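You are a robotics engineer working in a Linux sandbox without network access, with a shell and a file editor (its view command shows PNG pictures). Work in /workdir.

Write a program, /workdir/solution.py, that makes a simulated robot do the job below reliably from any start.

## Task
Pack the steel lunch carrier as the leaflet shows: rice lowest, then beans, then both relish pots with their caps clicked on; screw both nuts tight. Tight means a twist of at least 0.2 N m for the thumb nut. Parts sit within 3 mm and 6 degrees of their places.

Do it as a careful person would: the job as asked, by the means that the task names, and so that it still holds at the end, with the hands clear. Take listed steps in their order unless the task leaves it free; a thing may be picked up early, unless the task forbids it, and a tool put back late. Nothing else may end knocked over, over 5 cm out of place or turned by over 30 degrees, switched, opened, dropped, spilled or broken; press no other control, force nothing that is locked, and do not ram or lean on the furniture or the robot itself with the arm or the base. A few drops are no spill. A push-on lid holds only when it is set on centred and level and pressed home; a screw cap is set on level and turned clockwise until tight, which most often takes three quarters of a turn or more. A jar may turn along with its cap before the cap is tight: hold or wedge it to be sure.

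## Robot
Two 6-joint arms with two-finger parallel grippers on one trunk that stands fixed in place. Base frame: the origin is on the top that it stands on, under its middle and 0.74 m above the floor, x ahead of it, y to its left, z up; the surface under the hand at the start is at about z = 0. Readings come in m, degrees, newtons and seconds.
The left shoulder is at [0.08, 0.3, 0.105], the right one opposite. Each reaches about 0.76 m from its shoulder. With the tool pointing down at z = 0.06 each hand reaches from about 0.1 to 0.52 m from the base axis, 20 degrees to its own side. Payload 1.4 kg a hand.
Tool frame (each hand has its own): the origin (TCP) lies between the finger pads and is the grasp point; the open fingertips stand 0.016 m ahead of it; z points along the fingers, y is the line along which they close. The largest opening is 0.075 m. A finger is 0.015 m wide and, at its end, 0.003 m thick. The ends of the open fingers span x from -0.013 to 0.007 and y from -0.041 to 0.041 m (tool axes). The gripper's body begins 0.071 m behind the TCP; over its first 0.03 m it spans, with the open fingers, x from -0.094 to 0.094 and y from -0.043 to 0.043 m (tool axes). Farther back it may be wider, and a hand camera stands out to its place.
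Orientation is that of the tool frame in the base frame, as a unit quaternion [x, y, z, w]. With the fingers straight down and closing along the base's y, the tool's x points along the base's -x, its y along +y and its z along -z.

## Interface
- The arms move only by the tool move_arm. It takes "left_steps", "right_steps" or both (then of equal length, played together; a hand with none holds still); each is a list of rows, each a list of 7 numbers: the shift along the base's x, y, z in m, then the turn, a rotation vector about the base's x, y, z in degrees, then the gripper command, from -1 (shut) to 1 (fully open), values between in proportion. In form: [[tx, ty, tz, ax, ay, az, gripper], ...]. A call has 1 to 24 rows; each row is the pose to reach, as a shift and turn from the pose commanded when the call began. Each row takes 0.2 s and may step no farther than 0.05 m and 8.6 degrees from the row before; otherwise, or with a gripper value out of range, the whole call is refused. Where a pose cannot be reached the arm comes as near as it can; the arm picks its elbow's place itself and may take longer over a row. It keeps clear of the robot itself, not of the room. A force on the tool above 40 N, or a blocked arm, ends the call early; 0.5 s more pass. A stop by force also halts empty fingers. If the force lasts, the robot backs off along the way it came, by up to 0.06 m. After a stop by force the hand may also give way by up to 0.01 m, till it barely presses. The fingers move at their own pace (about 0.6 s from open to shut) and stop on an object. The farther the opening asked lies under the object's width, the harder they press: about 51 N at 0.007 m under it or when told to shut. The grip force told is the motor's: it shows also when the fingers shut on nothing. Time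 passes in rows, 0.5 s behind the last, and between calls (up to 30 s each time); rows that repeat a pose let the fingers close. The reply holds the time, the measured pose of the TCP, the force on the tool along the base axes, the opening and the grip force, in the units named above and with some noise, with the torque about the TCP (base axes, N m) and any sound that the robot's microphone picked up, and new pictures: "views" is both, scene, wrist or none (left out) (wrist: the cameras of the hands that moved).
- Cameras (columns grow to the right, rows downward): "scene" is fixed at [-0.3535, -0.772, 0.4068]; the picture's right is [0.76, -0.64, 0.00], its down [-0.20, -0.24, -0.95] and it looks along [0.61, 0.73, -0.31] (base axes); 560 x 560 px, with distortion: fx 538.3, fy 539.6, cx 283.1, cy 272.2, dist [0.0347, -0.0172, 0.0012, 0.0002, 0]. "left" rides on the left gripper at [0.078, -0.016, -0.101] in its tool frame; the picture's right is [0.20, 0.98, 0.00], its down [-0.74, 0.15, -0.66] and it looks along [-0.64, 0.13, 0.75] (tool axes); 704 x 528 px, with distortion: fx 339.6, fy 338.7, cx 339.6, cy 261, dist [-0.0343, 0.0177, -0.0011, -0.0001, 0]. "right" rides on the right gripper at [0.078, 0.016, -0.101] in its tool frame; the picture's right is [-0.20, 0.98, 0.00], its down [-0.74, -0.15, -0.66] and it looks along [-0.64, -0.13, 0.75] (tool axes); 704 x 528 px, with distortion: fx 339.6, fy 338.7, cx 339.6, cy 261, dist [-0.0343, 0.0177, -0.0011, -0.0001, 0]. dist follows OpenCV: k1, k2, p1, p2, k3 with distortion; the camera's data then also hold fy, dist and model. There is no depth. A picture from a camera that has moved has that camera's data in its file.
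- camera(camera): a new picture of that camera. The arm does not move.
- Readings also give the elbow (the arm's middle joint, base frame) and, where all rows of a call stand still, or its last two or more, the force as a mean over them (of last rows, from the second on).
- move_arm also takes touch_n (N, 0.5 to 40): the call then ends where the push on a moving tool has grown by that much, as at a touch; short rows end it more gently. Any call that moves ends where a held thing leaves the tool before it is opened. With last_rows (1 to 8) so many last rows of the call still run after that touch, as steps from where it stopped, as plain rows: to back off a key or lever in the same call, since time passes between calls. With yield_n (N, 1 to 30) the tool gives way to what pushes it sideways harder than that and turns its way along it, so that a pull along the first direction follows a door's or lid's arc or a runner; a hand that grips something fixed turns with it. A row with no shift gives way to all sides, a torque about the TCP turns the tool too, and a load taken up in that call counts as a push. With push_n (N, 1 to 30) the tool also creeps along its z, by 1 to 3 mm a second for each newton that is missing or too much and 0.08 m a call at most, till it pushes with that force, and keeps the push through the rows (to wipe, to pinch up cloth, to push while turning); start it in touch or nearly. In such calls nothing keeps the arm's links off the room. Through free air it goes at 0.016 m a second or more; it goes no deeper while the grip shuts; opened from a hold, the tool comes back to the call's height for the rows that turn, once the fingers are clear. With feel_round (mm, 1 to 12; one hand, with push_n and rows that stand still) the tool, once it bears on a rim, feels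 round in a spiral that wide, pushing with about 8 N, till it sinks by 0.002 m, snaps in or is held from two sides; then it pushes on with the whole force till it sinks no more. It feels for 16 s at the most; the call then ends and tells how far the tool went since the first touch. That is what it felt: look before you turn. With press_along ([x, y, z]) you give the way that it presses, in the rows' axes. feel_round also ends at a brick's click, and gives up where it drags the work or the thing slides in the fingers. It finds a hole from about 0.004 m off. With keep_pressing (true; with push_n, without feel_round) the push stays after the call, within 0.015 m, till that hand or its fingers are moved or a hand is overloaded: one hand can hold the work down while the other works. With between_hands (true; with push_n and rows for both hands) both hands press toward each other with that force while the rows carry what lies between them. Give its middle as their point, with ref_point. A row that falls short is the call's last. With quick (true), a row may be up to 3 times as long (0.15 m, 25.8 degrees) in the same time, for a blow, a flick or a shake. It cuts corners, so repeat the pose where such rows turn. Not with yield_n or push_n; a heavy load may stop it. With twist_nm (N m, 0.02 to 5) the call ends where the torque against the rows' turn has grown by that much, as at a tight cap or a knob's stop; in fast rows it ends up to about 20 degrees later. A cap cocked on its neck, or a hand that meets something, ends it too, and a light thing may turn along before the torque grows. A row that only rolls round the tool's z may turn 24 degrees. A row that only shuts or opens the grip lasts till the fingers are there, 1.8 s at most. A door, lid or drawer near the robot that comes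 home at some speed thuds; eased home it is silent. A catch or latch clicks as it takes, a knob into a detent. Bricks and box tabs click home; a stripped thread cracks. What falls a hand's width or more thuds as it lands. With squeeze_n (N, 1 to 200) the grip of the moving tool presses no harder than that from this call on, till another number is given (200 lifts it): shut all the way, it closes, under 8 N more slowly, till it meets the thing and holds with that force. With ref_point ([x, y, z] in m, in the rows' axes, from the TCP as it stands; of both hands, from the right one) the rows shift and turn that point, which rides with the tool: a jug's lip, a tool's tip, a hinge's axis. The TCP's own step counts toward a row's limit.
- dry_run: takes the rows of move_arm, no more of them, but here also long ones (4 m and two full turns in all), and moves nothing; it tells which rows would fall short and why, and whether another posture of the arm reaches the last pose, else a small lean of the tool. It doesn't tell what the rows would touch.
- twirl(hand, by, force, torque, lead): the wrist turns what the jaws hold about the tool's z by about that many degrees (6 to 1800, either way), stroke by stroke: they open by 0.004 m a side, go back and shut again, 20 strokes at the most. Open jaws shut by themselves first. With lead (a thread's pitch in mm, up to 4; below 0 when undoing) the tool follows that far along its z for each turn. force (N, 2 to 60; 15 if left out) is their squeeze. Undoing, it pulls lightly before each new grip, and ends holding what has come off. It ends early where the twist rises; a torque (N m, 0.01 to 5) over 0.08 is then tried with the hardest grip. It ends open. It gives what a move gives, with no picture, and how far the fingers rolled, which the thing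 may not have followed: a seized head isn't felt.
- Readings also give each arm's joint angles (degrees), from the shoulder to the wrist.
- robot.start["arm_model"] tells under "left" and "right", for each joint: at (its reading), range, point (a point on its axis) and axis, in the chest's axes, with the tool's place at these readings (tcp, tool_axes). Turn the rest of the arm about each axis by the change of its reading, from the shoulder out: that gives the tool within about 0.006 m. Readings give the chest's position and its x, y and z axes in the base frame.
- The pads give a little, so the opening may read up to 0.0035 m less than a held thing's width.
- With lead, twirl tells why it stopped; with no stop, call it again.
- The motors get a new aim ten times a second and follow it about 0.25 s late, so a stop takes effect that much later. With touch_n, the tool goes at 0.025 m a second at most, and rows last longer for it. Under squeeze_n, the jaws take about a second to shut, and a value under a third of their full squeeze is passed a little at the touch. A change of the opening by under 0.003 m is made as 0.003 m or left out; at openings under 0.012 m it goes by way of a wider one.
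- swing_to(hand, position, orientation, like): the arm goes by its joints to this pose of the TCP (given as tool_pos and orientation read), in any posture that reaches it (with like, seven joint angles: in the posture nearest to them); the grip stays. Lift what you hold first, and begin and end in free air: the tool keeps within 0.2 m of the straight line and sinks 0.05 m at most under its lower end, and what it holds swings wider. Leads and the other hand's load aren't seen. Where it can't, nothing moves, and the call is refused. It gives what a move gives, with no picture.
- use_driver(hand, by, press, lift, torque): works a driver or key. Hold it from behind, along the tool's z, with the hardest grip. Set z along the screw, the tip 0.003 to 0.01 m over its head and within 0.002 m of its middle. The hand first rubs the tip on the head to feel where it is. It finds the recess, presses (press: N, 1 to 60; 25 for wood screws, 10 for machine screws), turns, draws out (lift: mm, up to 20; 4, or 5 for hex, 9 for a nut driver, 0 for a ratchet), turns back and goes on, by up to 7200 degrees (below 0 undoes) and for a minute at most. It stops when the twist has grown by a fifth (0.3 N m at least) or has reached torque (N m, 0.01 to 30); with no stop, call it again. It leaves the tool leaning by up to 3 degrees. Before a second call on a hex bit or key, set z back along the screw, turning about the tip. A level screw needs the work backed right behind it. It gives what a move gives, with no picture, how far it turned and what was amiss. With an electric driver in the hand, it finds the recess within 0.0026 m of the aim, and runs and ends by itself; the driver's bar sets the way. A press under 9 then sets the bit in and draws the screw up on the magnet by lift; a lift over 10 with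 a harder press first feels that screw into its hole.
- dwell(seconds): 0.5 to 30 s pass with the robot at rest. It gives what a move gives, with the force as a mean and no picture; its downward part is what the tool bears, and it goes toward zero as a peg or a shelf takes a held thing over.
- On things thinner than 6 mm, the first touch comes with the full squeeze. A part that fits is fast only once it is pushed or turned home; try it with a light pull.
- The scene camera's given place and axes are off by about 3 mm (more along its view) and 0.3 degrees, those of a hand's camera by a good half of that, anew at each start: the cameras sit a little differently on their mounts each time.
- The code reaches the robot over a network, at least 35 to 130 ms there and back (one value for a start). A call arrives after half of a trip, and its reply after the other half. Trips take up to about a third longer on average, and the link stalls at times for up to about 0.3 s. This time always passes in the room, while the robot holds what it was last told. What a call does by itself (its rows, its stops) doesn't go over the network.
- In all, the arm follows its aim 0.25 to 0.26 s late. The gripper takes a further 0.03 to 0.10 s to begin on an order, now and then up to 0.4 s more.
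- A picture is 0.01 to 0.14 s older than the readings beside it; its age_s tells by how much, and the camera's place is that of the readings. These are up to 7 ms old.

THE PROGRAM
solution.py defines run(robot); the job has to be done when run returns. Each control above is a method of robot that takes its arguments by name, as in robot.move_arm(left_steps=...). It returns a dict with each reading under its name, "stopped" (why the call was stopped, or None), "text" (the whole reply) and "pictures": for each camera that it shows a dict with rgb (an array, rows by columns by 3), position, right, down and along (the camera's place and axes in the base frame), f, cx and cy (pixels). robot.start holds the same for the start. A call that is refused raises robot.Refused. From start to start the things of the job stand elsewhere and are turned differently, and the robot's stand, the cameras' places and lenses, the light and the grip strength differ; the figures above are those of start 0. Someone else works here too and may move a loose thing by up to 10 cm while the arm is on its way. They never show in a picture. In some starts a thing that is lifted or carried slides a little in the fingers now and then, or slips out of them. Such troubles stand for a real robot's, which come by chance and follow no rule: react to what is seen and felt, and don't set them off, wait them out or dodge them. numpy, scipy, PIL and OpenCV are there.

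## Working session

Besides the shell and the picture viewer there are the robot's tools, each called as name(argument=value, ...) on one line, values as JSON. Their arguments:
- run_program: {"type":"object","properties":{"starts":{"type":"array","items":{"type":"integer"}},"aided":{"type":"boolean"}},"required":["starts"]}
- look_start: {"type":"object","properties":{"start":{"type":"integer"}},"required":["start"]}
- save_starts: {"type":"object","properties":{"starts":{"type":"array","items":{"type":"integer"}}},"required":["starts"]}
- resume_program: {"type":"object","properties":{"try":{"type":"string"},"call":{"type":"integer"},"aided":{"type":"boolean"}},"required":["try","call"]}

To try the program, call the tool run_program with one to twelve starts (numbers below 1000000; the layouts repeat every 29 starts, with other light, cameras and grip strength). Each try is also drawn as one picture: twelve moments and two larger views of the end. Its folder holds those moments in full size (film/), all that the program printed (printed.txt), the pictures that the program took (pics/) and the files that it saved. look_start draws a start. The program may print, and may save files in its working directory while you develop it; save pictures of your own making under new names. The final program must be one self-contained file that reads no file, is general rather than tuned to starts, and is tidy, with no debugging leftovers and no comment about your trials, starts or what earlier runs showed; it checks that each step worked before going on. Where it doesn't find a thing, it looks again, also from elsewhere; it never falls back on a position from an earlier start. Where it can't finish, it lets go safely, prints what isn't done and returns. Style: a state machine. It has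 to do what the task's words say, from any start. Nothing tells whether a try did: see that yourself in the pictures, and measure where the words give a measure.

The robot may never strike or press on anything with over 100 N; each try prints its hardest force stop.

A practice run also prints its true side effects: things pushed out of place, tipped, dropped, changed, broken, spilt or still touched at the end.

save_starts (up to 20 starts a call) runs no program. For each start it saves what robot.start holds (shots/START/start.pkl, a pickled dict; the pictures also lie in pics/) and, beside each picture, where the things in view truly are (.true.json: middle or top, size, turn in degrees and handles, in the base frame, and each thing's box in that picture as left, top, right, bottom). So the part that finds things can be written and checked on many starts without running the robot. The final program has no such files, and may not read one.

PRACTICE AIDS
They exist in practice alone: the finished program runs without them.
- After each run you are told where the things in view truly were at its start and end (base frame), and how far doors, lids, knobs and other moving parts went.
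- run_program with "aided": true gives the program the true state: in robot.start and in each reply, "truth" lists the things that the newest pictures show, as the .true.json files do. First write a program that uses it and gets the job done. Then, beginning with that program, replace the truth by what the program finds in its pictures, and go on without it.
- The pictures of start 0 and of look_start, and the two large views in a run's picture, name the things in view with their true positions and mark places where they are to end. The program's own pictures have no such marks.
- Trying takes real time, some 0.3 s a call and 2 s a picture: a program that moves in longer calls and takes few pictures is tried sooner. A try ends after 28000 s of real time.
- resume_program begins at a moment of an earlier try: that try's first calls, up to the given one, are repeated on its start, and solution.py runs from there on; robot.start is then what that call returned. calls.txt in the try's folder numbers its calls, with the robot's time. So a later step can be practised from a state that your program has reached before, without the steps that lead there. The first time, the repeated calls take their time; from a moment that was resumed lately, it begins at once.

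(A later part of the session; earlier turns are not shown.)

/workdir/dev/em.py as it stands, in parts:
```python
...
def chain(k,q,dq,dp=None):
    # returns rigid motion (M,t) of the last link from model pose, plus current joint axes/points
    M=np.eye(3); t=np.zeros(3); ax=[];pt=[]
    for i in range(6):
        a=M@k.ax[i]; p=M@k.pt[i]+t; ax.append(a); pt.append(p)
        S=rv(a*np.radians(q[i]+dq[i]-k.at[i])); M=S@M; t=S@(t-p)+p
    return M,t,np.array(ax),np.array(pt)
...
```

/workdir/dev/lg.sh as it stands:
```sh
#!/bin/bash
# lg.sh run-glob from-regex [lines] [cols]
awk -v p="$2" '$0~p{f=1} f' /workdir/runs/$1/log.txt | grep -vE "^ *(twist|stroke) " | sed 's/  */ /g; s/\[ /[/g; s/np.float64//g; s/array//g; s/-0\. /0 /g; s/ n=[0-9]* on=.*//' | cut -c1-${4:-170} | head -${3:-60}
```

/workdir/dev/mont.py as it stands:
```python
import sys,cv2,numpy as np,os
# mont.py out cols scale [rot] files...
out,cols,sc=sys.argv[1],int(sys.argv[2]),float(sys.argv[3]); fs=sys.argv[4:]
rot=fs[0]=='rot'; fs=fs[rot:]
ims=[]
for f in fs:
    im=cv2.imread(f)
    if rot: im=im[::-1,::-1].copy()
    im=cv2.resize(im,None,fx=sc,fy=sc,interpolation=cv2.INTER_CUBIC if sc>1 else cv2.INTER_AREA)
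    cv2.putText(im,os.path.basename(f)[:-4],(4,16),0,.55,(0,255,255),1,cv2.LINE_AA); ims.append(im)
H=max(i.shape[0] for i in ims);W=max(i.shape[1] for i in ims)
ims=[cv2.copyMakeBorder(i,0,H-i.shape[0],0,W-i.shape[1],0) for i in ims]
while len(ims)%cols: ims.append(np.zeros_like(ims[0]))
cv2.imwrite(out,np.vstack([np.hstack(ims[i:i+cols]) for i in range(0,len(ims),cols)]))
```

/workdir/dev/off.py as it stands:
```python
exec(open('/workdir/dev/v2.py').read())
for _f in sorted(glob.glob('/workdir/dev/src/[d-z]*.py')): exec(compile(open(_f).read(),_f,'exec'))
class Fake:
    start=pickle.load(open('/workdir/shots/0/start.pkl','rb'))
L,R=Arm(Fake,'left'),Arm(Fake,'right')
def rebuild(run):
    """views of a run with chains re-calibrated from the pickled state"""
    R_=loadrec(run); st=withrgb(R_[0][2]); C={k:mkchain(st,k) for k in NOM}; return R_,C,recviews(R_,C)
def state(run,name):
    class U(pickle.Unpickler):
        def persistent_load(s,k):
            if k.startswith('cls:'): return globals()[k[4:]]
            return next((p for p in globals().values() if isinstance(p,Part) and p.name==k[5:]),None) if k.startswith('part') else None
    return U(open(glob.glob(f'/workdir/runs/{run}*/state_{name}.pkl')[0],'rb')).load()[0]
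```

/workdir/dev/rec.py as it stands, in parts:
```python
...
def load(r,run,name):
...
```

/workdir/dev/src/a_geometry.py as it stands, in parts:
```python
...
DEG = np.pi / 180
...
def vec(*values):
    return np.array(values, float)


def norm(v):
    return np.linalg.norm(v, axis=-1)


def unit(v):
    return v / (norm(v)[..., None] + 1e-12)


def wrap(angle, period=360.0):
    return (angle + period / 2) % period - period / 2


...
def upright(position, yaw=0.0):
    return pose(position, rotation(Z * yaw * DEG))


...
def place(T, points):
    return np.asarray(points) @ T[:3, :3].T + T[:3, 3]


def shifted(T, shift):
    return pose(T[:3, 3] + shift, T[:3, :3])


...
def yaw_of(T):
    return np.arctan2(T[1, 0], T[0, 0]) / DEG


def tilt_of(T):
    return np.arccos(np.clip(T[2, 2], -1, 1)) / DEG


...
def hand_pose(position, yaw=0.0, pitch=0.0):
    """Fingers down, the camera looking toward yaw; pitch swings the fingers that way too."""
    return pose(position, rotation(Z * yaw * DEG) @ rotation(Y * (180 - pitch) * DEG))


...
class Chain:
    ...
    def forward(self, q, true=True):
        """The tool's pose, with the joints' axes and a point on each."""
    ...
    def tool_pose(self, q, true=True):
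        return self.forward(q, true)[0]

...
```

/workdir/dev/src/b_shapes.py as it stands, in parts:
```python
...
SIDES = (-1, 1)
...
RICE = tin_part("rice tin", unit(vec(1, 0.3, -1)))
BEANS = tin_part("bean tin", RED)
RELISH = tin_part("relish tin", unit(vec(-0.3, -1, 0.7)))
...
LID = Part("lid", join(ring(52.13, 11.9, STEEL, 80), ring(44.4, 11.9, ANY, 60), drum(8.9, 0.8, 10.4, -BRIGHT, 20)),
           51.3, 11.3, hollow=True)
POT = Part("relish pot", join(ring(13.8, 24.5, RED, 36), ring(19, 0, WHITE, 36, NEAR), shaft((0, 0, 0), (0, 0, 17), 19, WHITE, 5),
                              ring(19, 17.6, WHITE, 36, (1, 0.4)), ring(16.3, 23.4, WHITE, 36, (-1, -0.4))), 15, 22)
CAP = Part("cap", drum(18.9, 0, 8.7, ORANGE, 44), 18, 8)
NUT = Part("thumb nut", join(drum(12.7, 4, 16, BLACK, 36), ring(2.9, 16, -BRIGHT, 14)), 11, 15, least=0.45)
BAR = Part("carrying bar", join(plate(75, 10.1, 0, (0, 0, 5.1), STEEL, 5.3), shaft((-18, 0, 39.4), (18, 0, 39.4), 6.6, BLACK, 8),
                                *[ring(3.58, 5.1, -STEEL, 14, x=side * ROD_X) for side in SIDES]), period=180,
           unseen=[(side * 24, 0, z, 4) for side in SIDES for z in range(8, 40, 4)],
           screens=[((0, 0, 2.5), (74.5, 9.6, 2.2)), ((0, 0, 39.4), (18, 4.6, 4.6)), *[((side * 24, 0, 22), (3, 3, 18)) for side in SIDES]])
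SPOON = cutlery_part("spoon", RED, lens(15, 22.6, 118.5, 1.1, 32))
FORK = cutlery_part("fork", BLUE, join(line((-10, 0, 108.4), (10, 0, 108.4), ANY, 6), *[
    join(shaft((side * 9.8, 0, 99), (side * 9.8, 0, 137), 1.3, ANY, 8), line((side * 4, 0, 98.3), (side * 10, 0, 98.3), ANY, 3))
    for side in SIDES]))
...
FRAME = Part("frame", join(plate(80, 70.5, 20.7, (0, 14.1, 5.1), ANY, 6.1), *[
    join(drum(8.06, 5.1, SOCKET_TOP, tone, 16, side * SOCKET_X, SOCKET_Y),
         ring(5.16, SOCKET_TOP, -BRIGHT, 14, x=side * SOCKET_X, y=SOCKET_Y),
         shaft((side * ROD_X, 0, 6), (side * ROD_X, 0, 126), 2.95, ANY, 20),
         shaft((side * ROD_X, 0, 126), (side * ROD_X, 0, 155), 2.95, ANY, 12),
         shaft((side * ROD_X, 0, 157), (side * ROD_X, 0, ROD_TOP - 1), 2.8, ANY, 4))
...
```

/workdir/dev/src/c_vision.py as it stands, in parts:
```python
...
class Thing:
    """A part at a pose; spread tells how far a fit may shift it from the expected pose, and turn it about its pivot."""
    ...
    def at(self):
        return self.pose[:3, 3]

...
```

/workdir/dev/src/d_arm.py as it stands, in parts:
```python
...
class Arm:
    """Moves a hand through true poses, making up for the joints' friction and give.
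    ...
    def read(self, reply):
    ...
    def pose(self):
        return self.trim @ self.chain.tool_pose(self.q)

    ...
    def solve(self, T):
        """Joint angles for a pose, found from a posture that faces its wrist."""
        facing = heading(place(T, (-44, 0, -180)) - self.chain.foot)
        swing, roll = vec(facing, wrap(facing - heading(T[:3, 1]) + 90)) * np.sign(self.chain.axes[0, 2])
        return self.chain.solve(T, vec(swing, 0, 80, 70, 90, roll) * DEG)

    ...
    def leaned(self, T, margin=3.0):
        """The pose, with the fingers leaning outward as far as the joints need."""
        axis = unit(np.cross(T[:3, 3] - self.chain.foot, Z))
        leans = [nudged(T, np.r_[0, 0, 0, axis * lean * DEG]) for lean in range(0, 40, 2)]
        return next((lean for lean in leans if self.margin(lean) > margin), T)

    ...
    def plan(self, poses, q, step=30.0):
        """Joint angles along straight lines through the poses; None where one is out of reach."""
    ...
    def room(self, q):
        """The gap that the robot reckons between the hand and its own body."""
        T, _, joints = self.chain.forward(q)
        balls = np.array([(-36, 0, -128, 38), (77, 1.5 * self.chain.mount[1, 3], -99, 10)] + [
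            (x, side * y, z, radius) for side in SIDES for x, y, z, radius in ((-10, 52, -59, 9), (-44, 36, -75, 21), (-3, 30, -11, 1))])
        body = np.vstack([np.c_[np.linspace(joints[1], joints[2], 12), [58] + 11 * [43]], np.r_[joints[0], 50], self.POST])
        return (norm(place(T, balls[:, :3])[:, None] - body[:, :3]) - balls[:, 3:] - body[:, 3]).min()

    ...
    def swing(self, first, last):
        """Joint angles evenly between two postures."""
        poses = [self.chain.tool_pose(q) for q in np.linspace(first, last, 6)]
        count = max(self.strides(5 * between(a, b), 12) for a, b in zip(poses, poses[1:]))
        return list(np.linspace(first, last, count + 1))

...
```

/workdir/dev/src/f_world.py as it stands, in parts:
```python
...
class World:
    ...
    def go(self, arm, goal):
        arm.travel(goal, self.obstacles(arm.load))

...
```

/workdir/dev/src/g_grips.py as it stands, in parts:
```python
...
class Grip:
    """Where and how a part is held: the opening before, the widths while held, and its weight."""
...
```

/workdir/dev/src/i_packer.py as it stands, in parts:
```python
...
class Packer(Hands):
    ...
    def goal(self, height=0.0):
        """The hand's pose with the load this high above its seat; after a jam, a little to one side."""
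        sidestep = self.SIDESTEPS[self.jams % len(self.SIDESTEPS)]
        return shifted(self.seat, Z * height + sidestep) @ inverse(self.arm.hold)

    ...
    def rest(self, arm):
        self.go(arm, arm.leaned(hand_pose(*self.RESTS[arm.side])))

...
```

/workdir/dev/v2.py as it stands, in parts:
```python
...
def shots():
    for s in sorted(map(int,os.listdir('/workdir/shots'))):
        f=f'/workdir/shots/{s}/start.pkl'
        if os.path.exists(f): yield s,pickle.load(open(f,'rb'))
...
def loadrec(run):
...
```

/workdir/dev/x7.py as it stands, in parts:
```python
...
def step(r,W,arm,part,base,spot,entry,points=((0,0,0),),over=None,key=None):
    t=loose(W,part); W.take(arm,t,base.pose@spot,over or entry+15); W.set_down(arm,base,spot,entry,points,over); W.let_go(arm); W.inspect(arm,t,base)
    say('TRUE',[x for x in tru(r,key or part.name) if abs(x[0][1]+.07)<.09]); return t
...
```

```bash
cd /workdir; dev/lg.sh 034_start12 '===== left relish' 90 260| grep -vE "base|carrier|every row" | head -62
```

```text
===== left relish pot
> start_over 186
> choose 187
 suited [(5.5, 40), ((5.3), 35), ((3.6), 30), ((-1.1), 0), ((-3.2), 5)]
 grasp relish pot 8.91 [152.25 -222.4 8. ] pitch 0.0 yaw 16.66
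 spot 21 4 8.79 [230. -350. 8.]
> pick 188
 loose 0.87 [-0.11 -0.24 0 0 0 0.04] [0.03 0.06 0.59 0.06 0.02 0. ]
 shut 36.7 22.1 [1.03 1.01 0.59 0.33 -0.39 -0.2 ]
 load [0.82, 0.76] 2 [0.02 -0.39 0 -0.15 0.13 0.02] 36.7
> put_aside 197
> choose 203
 suited [(5.5, 40), ((5.3), 35), ((3.6), 30), ((-1.1), 0), ((-3.2), 5)]
 grasp relish pot 8.85 [229.57 -348.57 8. ] pitch 40.0 yaw -38.23
> pick 204
 loose 0.65 [-0.28 -0.97 0 0 0 -0.03] [0.07 0.24 0.9 -0.08 -0.12 0.02]
 shut 36.4 21.0 [0.13 -0.75 -1.34 0.15 -0.18 -0.29]
 load [0.52, 0.48] 11 [-0.44 -0.14 -0.88 0.13 0.22 -0.18] 36.4
> carry 212
 carry 7.99
 load [0.61, 0.53] 2 [0.1 0.02 -0.4 -0.13 -0.16 -0.03] 36.4
> line_up 216
 set [-0.51 -0.03 -0.38]
> lower 218
 down 0 [0.74 1.92 0.13] [1.4 -0.1 4.5]
> release 219
> inspect 223
 PLACED left relish pot [0.76, 0.64, 0.15] [-0.63 0.59 0.24 -0.12 0.14 0 ] ('TRUE', ([-24.3, -1.5, 105. ]), -53, 0)
> next_step 225
== state s6 at call 225
clock 278.18 cpu 63.86 sim None
===== right relish pot
> start_over 225
> choose 225
 suited [((4.4), 0), ((3.3), 5), ((-4.9), 30), ((-5.0), 35), ((-5.1), 40)]
 grasp relish pot 8.94 [151.95 -290.35 8.01] pitch 12.0 yaw -21.98
 spot 50 4 8.79 [230. -350. 8.]
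> pick 227
 loose 0.86 [-0.99 0.32 0 0 0 -0.01] [0.25 -0.08 0.17 0.06 -0.08 0. ]
 shut 36.7 22.5 [1.25 -0.21 -0.04 -0.15 -0.5 -0.27]
 load [0.77, 0.71] 2 [0.26 -0.5 0.27 0.03 0.22 0.08] 36.7
> put_aside 238
TROUBLE the right arm has no free way there 238
> start_over 238
> put_back 238
> choose 244
 suited [((4.4), 0), ((3.3), 5), ((-4.9), 30), ((-5.0), 35), ((-5.1), 40)]
 grasp relish pot 3.04 [151.1 -289.81 8.01] pitch 0.0 yaw -21.87
> pick 245
 loose 0.86 [1.5 -0.36 0 0 0. 0.09] [-0.38 0.09 0.38 0.02 0.03 -0.01]
 # 249 move_arm {'right hand out of reach, approached as far as the arm can': "row 3 (row 3: the arm would meet the robot's body; short by 0.008 m and 0.0 degrees)"}
TROUBLE the right arm was stopped on its way 249
> start_over 249
> choose 249
 suited [((4.4), 0), ((3.3), 5), ((-4.9), 30), ((-5.0), 35), ((-5.1), 40)]
 grasp relish pot 8.92 [152.6 -290.17 8.01] pitch 12.0 yaw -29.78
 spot 50 4 8.79 [230. -350. 8.]
> pick 250
 loose 0.89 [-0.6 0.25 0. 0 0. 0.01] [0.15 -0.06 -0.08 0.03 -0.05 0. ]
 shut 36.4 21.8 [-0.57 -0.59 -0.39 0.3 0.18 -0.22]
 load [0.78, 0.7] 2 [-0.12 -0.38 0.23 -0.12 -0.2 0.04] 36.4
> put_aside 258
```

```bash
cd /workdir; dev/lg.sh 034_start0 '===== cap of the right' 40 200| grep -vE "^> |base|every row" | tail -n +8 | head -22; echo; dev/lg.sh 034_start20 '===== carrying bar' 60 200| grep -vE "^> |every row" | head -42; ls runs/034_start20/*.jpg | tail -32 | sed 's/.*\///' | tr '\n' ' '; ls runs/034_start0/q*.jpg
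```

```text
 carry 4.22
 load [0.64, 0.58] 2 [-0.06 0.01 -0.04 -0.05 0.01 -0.01] 36.8
 carrier 0.7 475 [-0.01 0.08 -0.09] [0.05 -0.38 0.2 -0.25 -0.05 0.19]
 carrier 0.59 475 [0.3 0.35 -0.29] [-0.04 -0.05 0.18 -0.25 -0.05 0. ]
 set [0.32 0.14 0.02]
 down 0 [-0.03 -0.35 0.91] [2. 2.7 4.8]
 press 12 [-0.05 -1.09 0.21] [0.9 1.1 11.7] 36.2
 press 15 [-0.05 -1.28 -0.24] [0.9 2. 17. ] 36.2
 # 289 move_arm {'heard': 'snap'}
 press 18 [0.29 -0.89 -0.8 ] [0.6 1.7 18.7] 36.2
 carrier 0.66 530 [0.08 0.11 -0.03] [-0.38 -0.51 -0.2 -0.15 0.08 0.1 ]
 carrier 0.54 527 [0.59 0.54 -0.13] [-0.08 -0.08 -0.2 -0.15 0.08 0.01]
 PLACED cap of the right relish pot [0.83, 0.94, 0.94] [0.43 3.63 -3.71 -0.44 -0.81 0.27] ('TRUE', ([23.2, -0.3, 123. ]), -15, 0)
TROUBLE the cap does not sit in its place 296
 suited [((4.1), 8), ((1.3), 3), ((-1.5), 26), ((-3.2), 32)]
TROUBLE the cap of the right relish pot cannot be gripped 296
 suited [((4.1), 8), ((1.3), 3), ((-1.5), 26), ((-3.2), 32)]
TROUBLE the cap of the right relish pot cannot be gripped 296

===== carrying bar
 suited [(5.5, 28), (5.5, 35), ((2.5), 20)]
 grasp carrying bar 8.58 [285.59 -270.55 8.01] pitch 28.0 yaw 94.63
 loose 0.8 [-1.18 3.34 0. 0. 0 -0.09] [0.29 -0.84 -0.02 -0.42 0.04 -0.03]
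 shut 13.0 55.1 [0.1 0.9 0.36 -0.18 0.09 0.28]
 load [0.74, 0.65] 2 [-0.43 0.08 -0.26 0.14 0.24 -0.13] 13.0
 carry 8.82
 load [0.42, 0.33] 11 [0.1 0 0. 0. -0.05 -0.18] 13.0
 carrier 0.66 130 [0.01 -0.11 -0.03] [-0.03 0.51 -0.77 -0.01 -0.07 0.07]
 carrier 0.54 129 [0.24 -0.72 -0.49] [-0.03 0.1 -0.56 -0.09 -0.11 0.01]
 base [0.04 -0.05 0 0. 0. -0.03]
 load [0.37, 0.3] 11 [-0.12 0.01 -0.02 0.01 0.05 0.36] 13.0
 carrier 0.68 226 [0.09 0.04 0.05] [-0.42 -0.2 -1.17 0.13 -0.31 -0.08]
 carrier 0.55 228 [0.29 0.24 0.3 ] [-0.04 -0.03 -1.24 0.15 -0.31 0. ]
 base [-0.3 -0.22 0 0. 0 -0.12]
 set [-0.15 -0.55 0.3 -0.02 -0.55 -0.06]
 down 6.0 [0.68 1.01 10.06 0.7 0.98 12.98] [0.7 0.2 4.7]
TROUBLE the carrying bar does not go in 328
 carry 8.82
 load [0.42, 0.33] 11 [-0.13 0.01 -0.01 0. 0.06 -0.08] 13.0
 carrier 0.67 124 [-0.11 -0.02 -0.01] [0.5 0.08 -0.47 -0.06 -0.11 -0.01]
 carrier 0.56 123 [-0.56 -0.13 -0.12] [0.08 0.02 -0.39 -0.09 -0.11 -0.01]
 base [0.09 -0.04 0. 0. 0. -0.03]
 load [0.34, 0.29] 11 [0.17 -0.04 0.04 -0.03 -0.08 -0.01] 13.0
 carrier 0.67 201 [0.02 0.03 0.05] [-0.08 -0.14 -0.6 -0.01 -0.11 -0.1 ]
 carrier 0.56 201 [-0.12 0.17 0.18] [0.02 -0.02 -0.63 0 -0.11 0 ]
 base [-0.09 -0.07 0 0. 0 0.04]
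 set [0.18 0.24 0.01 -0.36 0.25 -0.01]
 down 6.0 [0.76 1.93 9.91 0.71 1.88 13.52] [0. -0.1 7. ]
TROUBLE the carrying bar does not go in 338
 find carrier 0.52 [-1.37 0.26 0.03 -0.01 0.02 0.36]
 carry 8.8
 load [0.46, 0.37] 11 [-0.12 0. 0.03 0 0.04 -0.01] 13.0
 carrier 0.67 128 [0.04 -0.08 -0.06] [-0.18 0.38 -0.72 -0.03 0.01 0.16]
 carrier 0.57 126 [0.64 -0.67 -0.62] [-0.09 0.09 -0.55 -0.14 -0.09 0.01]
 base [0.07 -0.07 0 0. 0. -0.04]
 load [0.33, 0.28] 11 [0.05 -0.03 0.05 -0.05 -0.03 0.16] 13.0
 carrier 0.66 213 [0.09 -0.01 0.01] [-0.41 0.06 -0.54 -0.04 0.01 0.03]
 carrier 0.52 218 [0.49 -0.08 -0.02] [-0.07 0.01 -0.49 -0.06 0.01 0.01]
 base [-0.08 0.01 0. 0 0 0.04]
 set [0.12 0.12 -0.19 -0.35 0.13 -0.38]
 down 6.0 [1.47 2.23 10.03 1.92 2.16 13.67] [0.5 -0.5 5.3]
p372.jpg p379.jpg p382.jpg p399.jpg p408.jpg p411.jpg p419.jpg p422.jpg p430.jpg p433.jpg p444.jpg p447.jpg p45.jpg p456.jpg p459.jpg p48.jpg p62.jpg p66.jpg p76.jpg p79.jpg p90.jpg p93.jpg q114.jpg q144.jpg q170.jpg q207.jpg q228.jpg q254.jpg q284.jpg q310.jpg q62.jpg q90.jpg runs/034_start0/q112.jpg
runs/034_start0/q136.jpg
runs/034_start0/q166.jpg
runs/034_start0/q209.jpg
runs/034_start0/q235.jpg
runs/034_start0/q266.jpg
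runs/034_start0/q296.jpg
runs/034_start0/q61.jpg
runs/034_start0/q87.jpg
```

```bash
cd /workdir; ls runs/034_start20/p3[12]*.jpg; python3 dev/mont.py /tmp/m.png 2 0.8 runs/034_start0/q296.jpg $(ls runs/034_start20/p3[12]*.jpg | tail -3) 2>&1 | tail -1
```

```text
runs/034_start20/p310.jpg
runs/034_start20/p314.jpg
runs/034_start20/p322.jpg
runs/034_start20/p325.jpg
```

View /tmp/m.png

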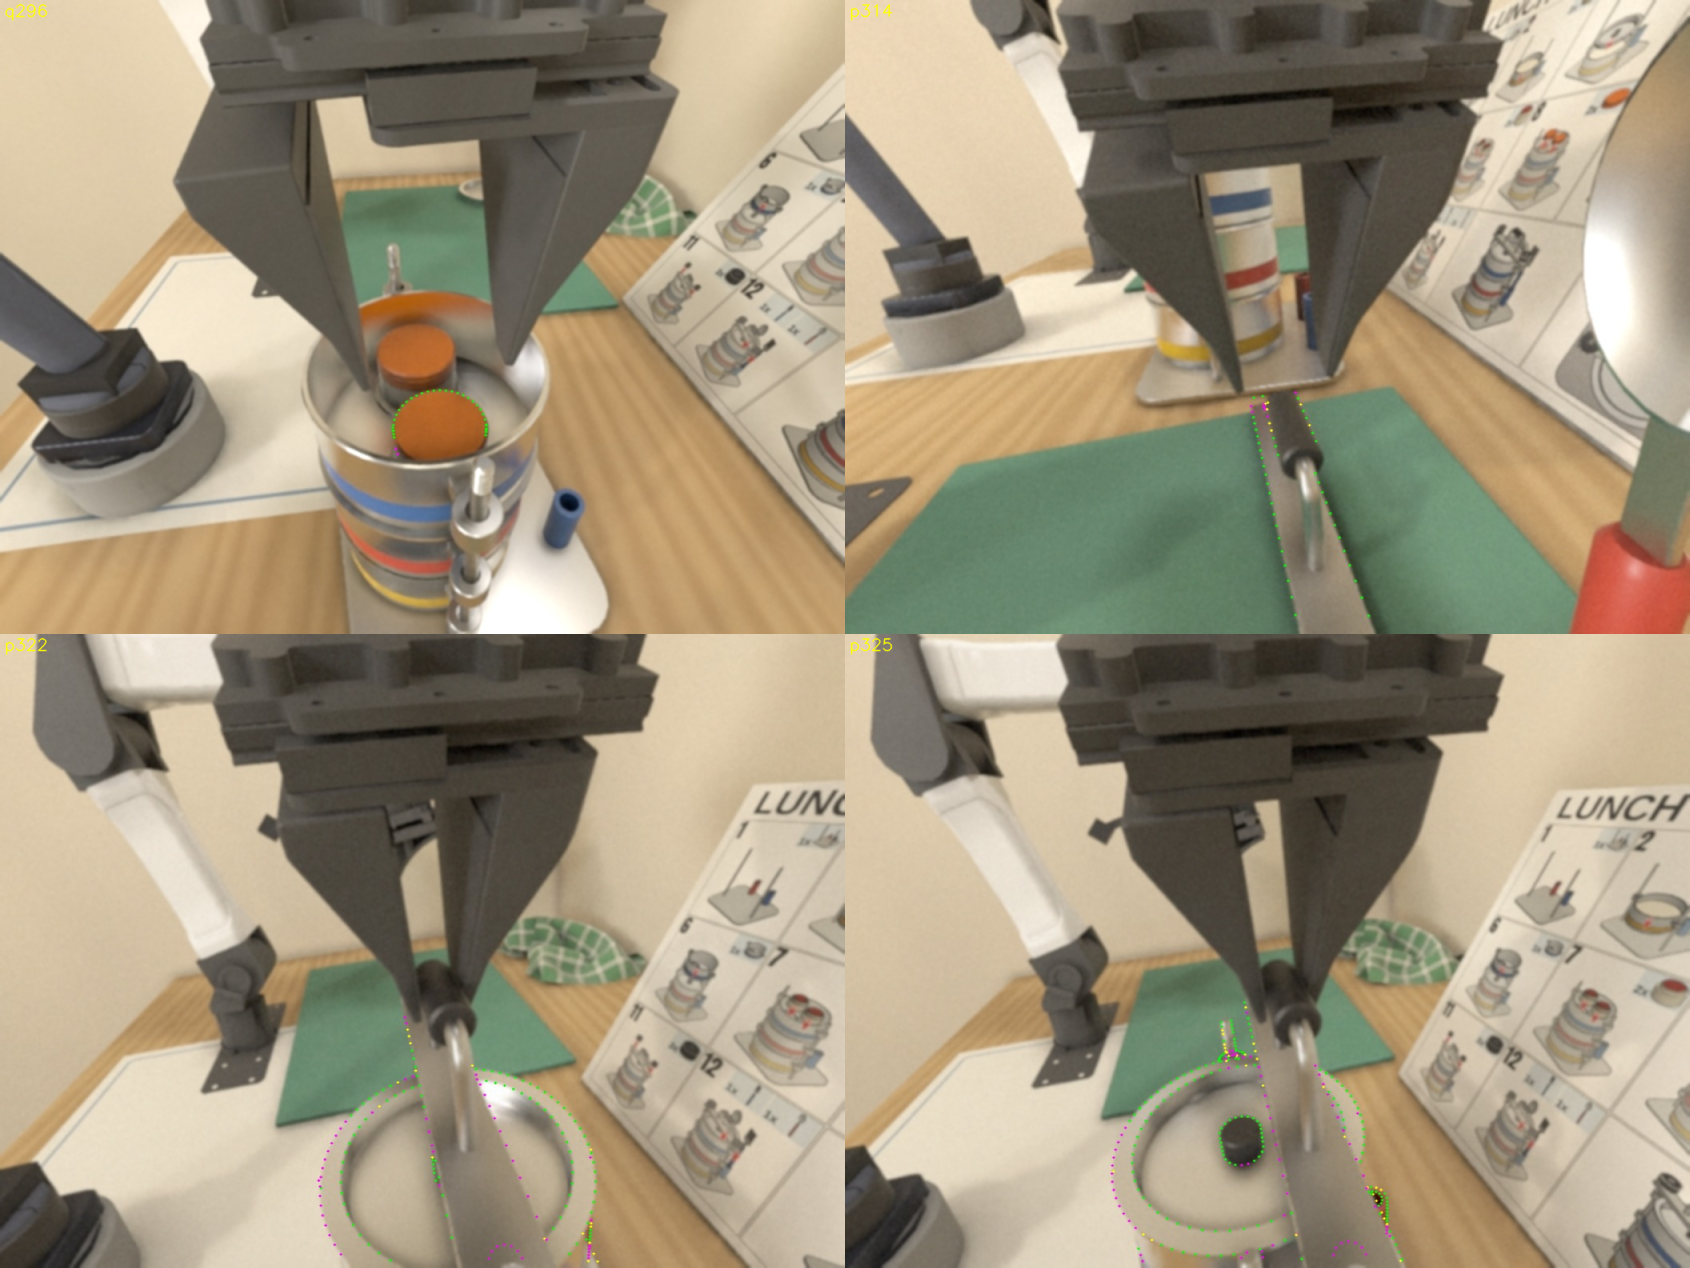

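```bash
cd /workdir; cat > /tmp/a.py <<'E'
exec(open('/workdir/dev/off.py').read())
def say(*a,**k): print(*a)
def gaps(arm,q,true):
    T,_,joints=arm.chain.forward(q,true)
    balls=np.array([(-36,0,-128,38),(77,1.5*arm.chain.mount[1,3],-99,10)]+[(x,side*y,z,r) for side in SIDES for x,y,z,r in ((-10,52,-59,9),(-44,36,-75,21),(-3,30,-11,1))])
    body=np.vstack([np.c_[np.linspace(joints[1],joints[2],12),[58]+11*[43]],np.r_[joints[0],50],arm.POST])
    g=norm(place(T,balls[:,:3])[:,None]-body[:,:3])-balls[:,3:]-body[:,3]; return round(g.min(),1),tuple(map(int,np.unravel_index(g.argmin(),g.shape)))
for run,st in (('034_start0','s5'),('034_start12','s6'),('034_start20','s6')):
    W=state(run,st); R_=loadrec(run); arm=W.right; print(run,arm.chain.calibration[:6]/DEG)
    prev=None
    for i,(n,kw,d) in enumerate(R_):
        ks=[k for k in d if 'out of reach' in k or 'fall short' in k]
        if ks and 'right_steps' in kw:
            q=np.array(d['right_joint angles'])[arm.chain.real]*DEG if n!='dry_run' else None
            print(i,n,d[ks[0]][:120], *( [q/DEG,gaps(arm,q,True),gaps(arm,q,False),d['right_width']] if q is not None else []))
E
python3 /tmp/a.py | cut -c1-300; dev/lg.sh 034_start12 '===== right relish' 190 200| grep -E "TROUBLE|grasp|spot|#" | tail -22
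```

```text
034_start0 [ 0.16 -0.13  0.38 -5.91 -0.25 -1.64]
183 move_arm row 13 (row 13: the arm would meet the robot's body; short by 0.004 m and 6.0 degrees) [-16.  -41.3 148.6  41.6  98.6  18.5] (np.float64(21.1), (1, 0)) (np.float64(12.9), (1, 0)) 0.0444
267 dry_run row 4 (row 4: the arm would meet the robot's body; short by 0.014 m and 5.0 degrees; no clear posture reaches the last p
034_start12 [-0.65  0.44  0.53  3.81 -1.23  0.22]
226 dry_run row 4 (row 4: the arm would meet the robot's body; short by 0.007 m and 3.0 degrees; no clear posture reaches the last p
249 move_arm row 3 (row 3: the arm would meet the robot's body; short by 0.008 m and 0.0 degrees) [ -2.3 -33.6 146.2  63.   91.5  18.5] (np.float64(-2.3), (2, 0)) (np.float64(-1.4), (1, 0)) 0.0448
363 move_arm row 3 (row 3: the arm would meet the robot's body; short by 0.005 m and 0.0 degrees) [ -6.2 -19.1 143.1  63.5  88.5  13.2] (np.float64(3.4), (1, 0)) (np.float64(-0.3), (1, 0)) 0.0448
377 move_arm row 3 (row 3: the arm would meet the robot's body; short by 0.004 m and 0.0 degrees) [ -5.4 -18.9 144.   62.3  88.6  13.9] (np.float64(1.5), (1, 0)) (np.float64(-1.7), (1, 0)) 0.0364
034_start20 [ 0.3   0.1   0.29 -1.43  0.57 -2.58]
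 grasp relish pot 8.56 [150.19 -289.25 8.01] pitch 12.0 yaw -20.74
 spot 50 4 8.79 [230. -350. 8.]
TROUBLE the right arm has no free way there 321
 # 328 dry_run {'every row is in reach': ''}
 grasp relish pot 8.92 [151.17 -289.89 8.01] pitch 12.0 yaw -28.62
 spot 50 4 8.79 [230. -350. 8.]
TROUBLE the right arm has no free way there 336
 # 343 dry_run {'every row is in reach': ''}
 grasp relish pot 8.83 [149.12 -288.25 8.01] pitch 12.0 yaw -20.56
 spot 50 4 8.79 [230. -350. 8.]
TROUBLE the right arm has no free way there 352
 # 359 dry_run {'every row is in reach': ''}
 grasp relish pot 7.66 [147.91 -289.7 8.01] pitch 12.0 yaw -20.63
 spot 50 4 8.79 [230. -350. 8.]
 # 363 move_arm {'right hand out of reach, approached as far as the arm can': "row 3 (row 3: the arm would meet the robot's body; short by 0.005 m and 0.0 degrees)"}
TROUBLE the right arm was stopped on its way 363
 # 364 dry_run {'every row is in reach': ''}
 grasp relish pot 6.37 [147.82 -289.75 8.01] pitch 12.0 yaw -28.46
 spot 50 4 8.79 [230. -350. 8.]
TROUBLE the right arm has no free way there 374
 # 377 move_arm {'right hand out of reach, approached as far as the arm can': "row 3 (row 3: the arm would meet the robot's body; short by 0.004 m and 0.0 degrees)"}
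TROUBLE the right arm has no free way there 380
```

```bash
cd /workdir; cat > dev/jumps.py <<'E'
import pickle,sys,glob,numpy as np
for d in sorted(glob.glob('/workdir/runs/'+sys.argv[1])):
    f=open(d+'/rec.pkl','rb'); R=[]
    while True:
        try: R.append(pickle.load(f))
        except EOFError: break
    seen=[]; print(d[-12:]); last=R[0][2]
    for i,(n,kw,r) in enumerate(R):
        if 'left_tool_pos' in r: last=r
        for t in r.get('truth') or []:
            c=np.array(t['centre'])*1000
            if t['foot_top_z'][0]>.012 or abs(c[1]+80)<60 or any(k in t['name'] for k in ('board','napkin','leaflet','frame')): continue
            m=[s for s in seen if s[0]==t['name'] and np.linalg.norm(s[1]-c)<8]
            if m: m[0][2]=i
            else:
                if i>32: print('  ',i,t['name'],c,'tilt',t['tilt'],'hands',np.round(last['left_tool_pos'],2),np.round(last['right_tool_pos'],2),'others',[(tuple(s[1][:2].astype(int).tolist()),s[2]) for s in seen if s[0]==t['name']])
                seen.append([t['name'],c,i])
E
python3 dev/jumps.py '034*' | cut -c1-220
```

```text
s/034_start0
   179 relish pot [ 237. -372.   20.] tilt 1 hands [0.25 0.29 0.17] [ 0.24 -0.37  0.03] others [((154, -249), 173), ((156, -317), 178)]
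/034_start12
   200 relish pot [ 238. -348.   20.] tilt 0 hands [0.26 0.29 0.17] [ 0.24 -0.36  0.03] others [((160, -221), 194), ((160, -289), 199)]
   205 thumb nut [ 283. -403.   16.] tilt 0 hands [0.26 0.29 0.17] [ 0.23 -0.34  0.08] others [((160, -396), 205), ((228, -396), 204)]
/034_start20
   115 dished tin lid [310. 207.  15.] tilt 0 hands [0.36 0.18 0.06] [ 0.25 -0.33  0.2 ] others [((363, 444), 115), ((363, 314), 69), ((363, 184), 114)]
   184 relish pot [ 255. -361.   20.] tilt 0 hands [0.25 0.29 0.17] [ 0.26 -0.36  0.03] others [((163, -305), 178), ((157, -238), 184)]
s/034_start7
```

```bash
cd /workdir/dev; cat > ed.py <<'E'
def sub(f,a,b,n=1):
    import glob
    f=glob.glob('/workdir/dev/src/'+f+'*')[0]
    s=open(f).read(); assert s.count(a)==n,(f,a,s.count(a)); open(f,'w').write(s.replace(a,b))
E
python3 - <<'E'
from ed import sub
sub('d_','''        """The gap that the robot reckons between the hand and its own body."""
        T, _, joints = self.chain.forward(q)''','''        """The gap that the robot, going by its motors, reckons between the hand and its own body."""
        T, _, joints = self.chain.forward(q, true=False)''')
sub('g_','arm.room(q) + 6,','arm.room(q) - 2,')
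sub('g_','BAR: Grip([(Z * 39.4, 0)]','BAR: Grip([((-7, 0, 39.4), 0)]')
E
cat > dry.py <<'E'
# kinematics-only run of the state machine on saved layouts
exec(open('/workdir/dev/off.py').read())
LOG=[]
def say(*a): LOG.append(a); VERB and print(*a)
VERB=os.environ.get('V'); drawn=checkpoint=lambda *a:None; force=chance=truth=lambda *a:''
NAMES={'rice tin':RICE,'bean tin':BEANS,'relish tin':RELISH,'dished tin lid':LID,'relish pot':POT,'relish pot cap':CAP,'thumb nut':NUT,'carrying bar':BAR,'red lunch spoon':SPOON,'blue lunch fork':FORK}
class FR:
    n=0
    class Refused(Exception): pass
def play(s,path,touching=False,**o):
    for q in path:
        if s.room(q)<0: say('BODY',s.room(q)); s.reply={'stopped':None}; return False
        s.q=s.aim=q
    s.robot.n+=1; s.robot.rows+=len(path); s.twist=.5 if o.get('twist_nm',0)>.3 else 0; s.heard+='snap'; return True
def grip(s,opening,**o): s.opening=opening; s.width=opening or (np.mean(s.widths) if s.load else 0)
Arm.play=play; Arm.grip=grip; Arm.allows=lambda s,T:s.room(s.solve(T))>1
find_mount=lambda v:None; View=lambda *a:None; fit_alone=lambda *a:1
class P(Packer):
    def close_look(s,arm): arm.load and setattr(arm.load,'pose',arm.pose@arm.hold)
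    def see_loose(s,*a): pass
    def see_carrier(s,arm,b): s.close_look(arm)
    def see_packed(s): s.step.thing.pose=s.seat; return True
    def find_carrier(s,arm): pass
def layout(n):
    T=[]
    for f in sorted(glob.glob(f'/workdir/shots/{n}/**/*.true.json',recursive=True)):
        d=json.load(open(f))
        for t in (d if isinstance(d,list) else d.get('things',d.get('truth'))):
            if not any(u['name']==t['name'] and norm(vec(*u['centre'])-t['centre'])<.005 for u in T): T.append(t)
    return T
def world(n,st,rng):
    r=FR(); r.start=st; r.rows=0; W=P(r); dx=-rng.uniform(-3,14)*X
    for a in (W.left,W.right): a.chain.calibration[3:6]=rng.uniform(-1,1,3)*vec(7,2.5,3)*DEG
    T=layout(n)
    for t in T:
        c=vec(*t['centre'])*1000+dx
        if t['name'] in NAMES: W.things.append(Thing(NAMES[t['name']],upright((*c[:2],8),t['yaw'])))
        if 'frame' in t['name']: W.frame=Thing(FRAME,upright((*c[:2],0),t['yaw'])@pose((0,-14.1,0)))
    # complete the tray from its pattern
    bar=next(t for t in W.things if t.part is BAR)
    for part,xs in ((POT,((-45,-130),(23,-130))),(CAP,((-45,-62),(23,-62))),(NUT,((130,-130),(130,-62)))):
        for x,y in xs:
            B=upright(bar.at,wrap(yaw_of(bar.pose)+90,180)-90)@pose((x,y,0))
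            if not any(t.part is part and norm(t.at-B[:3,3])<15 for t in W.things): W.things.append(Thing(part,B))
    for a in (W.left,W.right): W.floors[a]=cv2.convexHull(np.array([t.at[:2] for t in W.things if t.at[1]*a.chain.foot[1]>0],np.float32))
    assert len(W.things)==15,(n,[t.part.name for t in W.things])
    W.things.append(W.frame); W.packed.append(W.frame); W.rest(W.left); W.go(W.right,W.right.leaned(hand_pose(*W.FRAME_VIEWS['right'][1]))); return W
if __name__=='__main__':
    import io,contextlib
    S=dict(shots()); seed=int(os.environ.get('SEED',0))
    for n in map(int,sys.argv[1:]):
        if n not in S: continue
        LOG.clear(); t0=time.time(); W=world(n,S[n],np.random.default_rng(n+100*seed)); out=io.StringIO()
        with contextlib.redirect_stdout(sys.stdout if VERB else out): W.run(W.next_step)
        g=[(round(float(a[2]),1),a[1]) for a in LOG if a[0]=='  grasp' and a[2]<4]; c=[round(float(a[1]),1) for a in LOG if a[0]=='  carry' and a[1]<3]
        from collections import Counter
        print(n,W.frame.at[:2].round(),round(yaw_of(W.frame.pose)),'%ds'%(time.time()-t0),'aside',sum(a[0]=='  spot' for a in LOG),'arc',[a[1][0]-a[1][1] for a in LOG if a[0]=='  run down'],g,c,{k[:70]:v for k,v in Counter(out.getvalue().split('\n')).items() if k and 'is packed' not in k},flush=True)
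E
ls ../shots | tr '\n' ' '; timeout 550 python3 dry.py 0 12
```

```text
0 1 10 11 12 13 14 15 17 18 19 2 20 21 22 23 24 25 26 27 28 3 4 5 6 7 8 9 0 [191. -81.] -82 41s aside 1 arc [125, 125] [] [0.0, 0.0] {}
12 [199. -79.] -89 42s aside 1 arc [120, 105] [(3.0, 'spoon')] [0.0, 0.0] {'spoon: the right arm cannot reach there': 12, 'Not done: spoon, fork': 1}
```

```bash
cd /workdir/dev; (OMP_NUM_THREADS=1 python3 dry.py 1 2 3 4 5 6 7 8 9 10 11 13 14 > /tmp/d1.txt 2>&1 &) ; V=1 OMP_NUM_THREADS=1 python3 dry.py 12 | awk '/===== spoon/{f=1} f' | head -24 | cut -c1-200;  OMP_NUM_THREADS=1 timeout 530 python3 dry.py 15 17 18 19 20 21 22 23 24 25 26 27 28 | cut -c1-330; cat /tmp/d1.txt | cut -c1-330
```

```text
===== spoon
> start_over 234
> choose 234
  suited [(np.float64(4.6), 15), (np.float64(3.3), 22), (np.float64(-1.0), 8)]
  grasp spoon 2.9795334999085115 [ 318.74 -356.      8.  ] pitch 15.0 yaw -90.0
> pick 234
  shut 6.15 0.1 [ 0. -0. -0.  0.  0.  0.]
spoon: the right arm cannot reach there
TROUBLE the right arm cannot reach there 236
> start_over 236
> put_back 236
spoon: the right arm cannot reach there
TROUBLE the right arm cannot reach there 236
> start_over 236
> put_back 236
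spoon: the right arm cannot reach there
TROUBLE the right arm cannot reach there 236
> start_over 236
> put_back 236
spoon: the right arm cannot reach there
TROUBLE the right arm cannot reach there 236
> start_over 236
> put_back 236
spoon: the right arm cannot reach there
15 [200. -77.] -93 45s aside 1 arc [125, 125] [(2.5, 'relish pot')] [0.0, 0.0] {}
17 [183. -82.] -95 67s aside 12 arc [] [] [] {'right relish pot: the right arm has no free way there': 11, 'Not done: right relish pot, cap of the left relish pot, cap of the rig': 1}
18 [249. -73.] -85 39s aside 1 arc [125, 120] [] [0.0, 0.0] {}
19 [220. -74.] -88 74s aside 12 arc [] [] [] {'right relish pot: the right arm has no free way there': 11, 'Not done: right relish pot, cap of the left relish pot, cap of the rig': 1}
20 [253. -86.] -91 43s aside 1 arc [120, 125] [] [0.0, 0.0] {}
21 [234. -82.] -95 44s aside 1 arc [125, 125] [] [0.0, 0.0] {}
22 [250. -76.] -86 44s aside 1 arc [125, 120] [] [0.0, 0.0, 2.6] {}
23 [195. -83.] -94 43s aside 1 arc [125, 120] [] [0.0, 0.0] {}
24 [229. -73.] -92 41s aside 1 arc [120, 125] [] [0.0, 0.0] {}
25 [229. -80.] -97 58s aside 12 arc [] [] [] {'right relish pot: the right arm has no free way there': 11, 'Not done: right relish pot, cap of the left relish pot, cap of the rig': 1}
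1 [213. -73.] -89 51s aside 3 arc [115, 110] [(2.5, 'spoon')] [0.0, 0.0] {'right relish pot: the right arm has no free way there': 1, 'spoon: the right arm cannot reach there': 12, 'Not done: spoon, fork': 1}
2 [200. -75.] -98 43s aside 1 arc [125, 120] [] [0.0, 0.0] {}
3 [184. -67.] -105 50s aside 12 arc [] [] [] {'right relish pot: the right arm has no free way there': 11, 'Not done: right relish pot, cap of the left relish pot, cap of the rig': 1}
4 [170. -78.] -88 38s aside 1 arc [120, 120] [(2.3, 'relish pot')] [0.0, 0.0] {}
5 [227. -81.] -94 38s aside 1 arc [] [] [] {'right relish pot: the right relish pot cannot be gripped': 11, 'Not done: right relish pot, cap of the left relish pot, cap of the rig': 1}
6 [191. -82.] -88 44s aside 1 arc [120, 120] [] [0.0, 0.0] {}
7 [239. -82.] -95 38s aside 0 arc [110, 110] [(1.4, 'spoon')] [0.0, 0.0] {'spoon: the right arm cannot reach there': 12, 'Not done: spoon, fork': 1}
8 [210. -79.] -91 39s aside 0 arc [125, 120] [(1.0, 'relish pot')] [0.0, 0.0] {}
9 [234. -83.] -91 43s aside 1 arc [125, 125] [(3.8, 'relish pot')] [0.0, 0.0] {}
10 [255. -76.] -77 34s aside 0 arc [] [] [] {'carrying bar: the right arm has no free way there': 11, 'Not done: carrying bar, left thumb nut, right thumb nut, tightening of': 1}
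11 [199. -76.] -95 64s aside 12 arc [] [] [] {'right relish pot: the right arm has no free way there': 11, 'Not done: right relish pot, cap of the left relish pot, cap of the rig': 1}
13 [167. -87.] -89 65s aside 12 arc [] [] [] {'right relish pot: the right arm has no free way there': 11, 'Not done: right relish pot, cap of the left relish pot, cap of the rig': 1}
```

```bash
cd /workdir/dev; cat > /tmp/b.py <<'E'
__name__='x'; exec(open('/workdir/dev/dry.py').read())
S=dict(shots())
old=Arm.travel
def travel(s,goal,obst):
    try: return old(s,goal,obst)
    except Trouble:
        last=s.solve(goal); print('from',s.pose[:3,3],s.q/DEG,s.gaps(s.pose,s.q,obst),'pitch',180-tilt_of(s.pose)); print('to',goal[:3,3],last/DEG,s.gaps(goal,last,obst),s.chain.low/DEG,s.chain.high/DEG)
        for q in s.swing(s.q,last): print('   ',s.chain.tool_pose(q)[:3,3],s.gaps(s.chain.tool_pose(q),q,obst))
        for q0 in (s.q,last):
          for out,rise in ((0,15),(0,30),(0,50),(0,80),(40,15),(40,50),(40,110)):
            T=s.chain.tool_pose(q0); outward=unit((T[:3,3]-s.chain.foot)*vec(1,1,0)); way=s.plan([s.leaned(shifted(T,Z*rise+outward*out))],q0,12)
            print(out,rise,way and np.min([s.gaps(s.chain.tool_pose(q),q,obst) for q in way],0))
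        raise SystemExit
Arm.travel=travel
for n in map(int,sys.argv[1:]):
    W=world(n,S[n],np.random.default_rng(n)); print(n,W.right.chain.calibration[3:6]/DEG)
    try: W.run(W.next_step)
    except SystemExit: print([a for a in LOG if a[0] in('  suited','  grasp','  spot')][-3:])
E
python3 /tmp/b.py 17 10 | sed 's/np.float64//g; s/  */ /g' | cut -c1-400
```

```text
Traceback (most recent call last):
  File "/tmp/b.py", line 1, in <module>
    __name__='x'; exec(open('/workdir/dev/dry.py').read())
                  ~~~~^^^^^^^^^^^^^^^^^^^^^^^^^^^^^^^^^^^^
  File "<string>", line 2, in <module>
  File "<string>", line 2, in <module>
  File "/workdir/dev/src/i_packer.py", line 5, in <module>
    @dataclass(eq=False)
     ~~~~~~~~~^^^^^^^^^^
AttributeError: 'NoneType' object has no attribute '__dict__'. Did you mean: '__dir__'?
```

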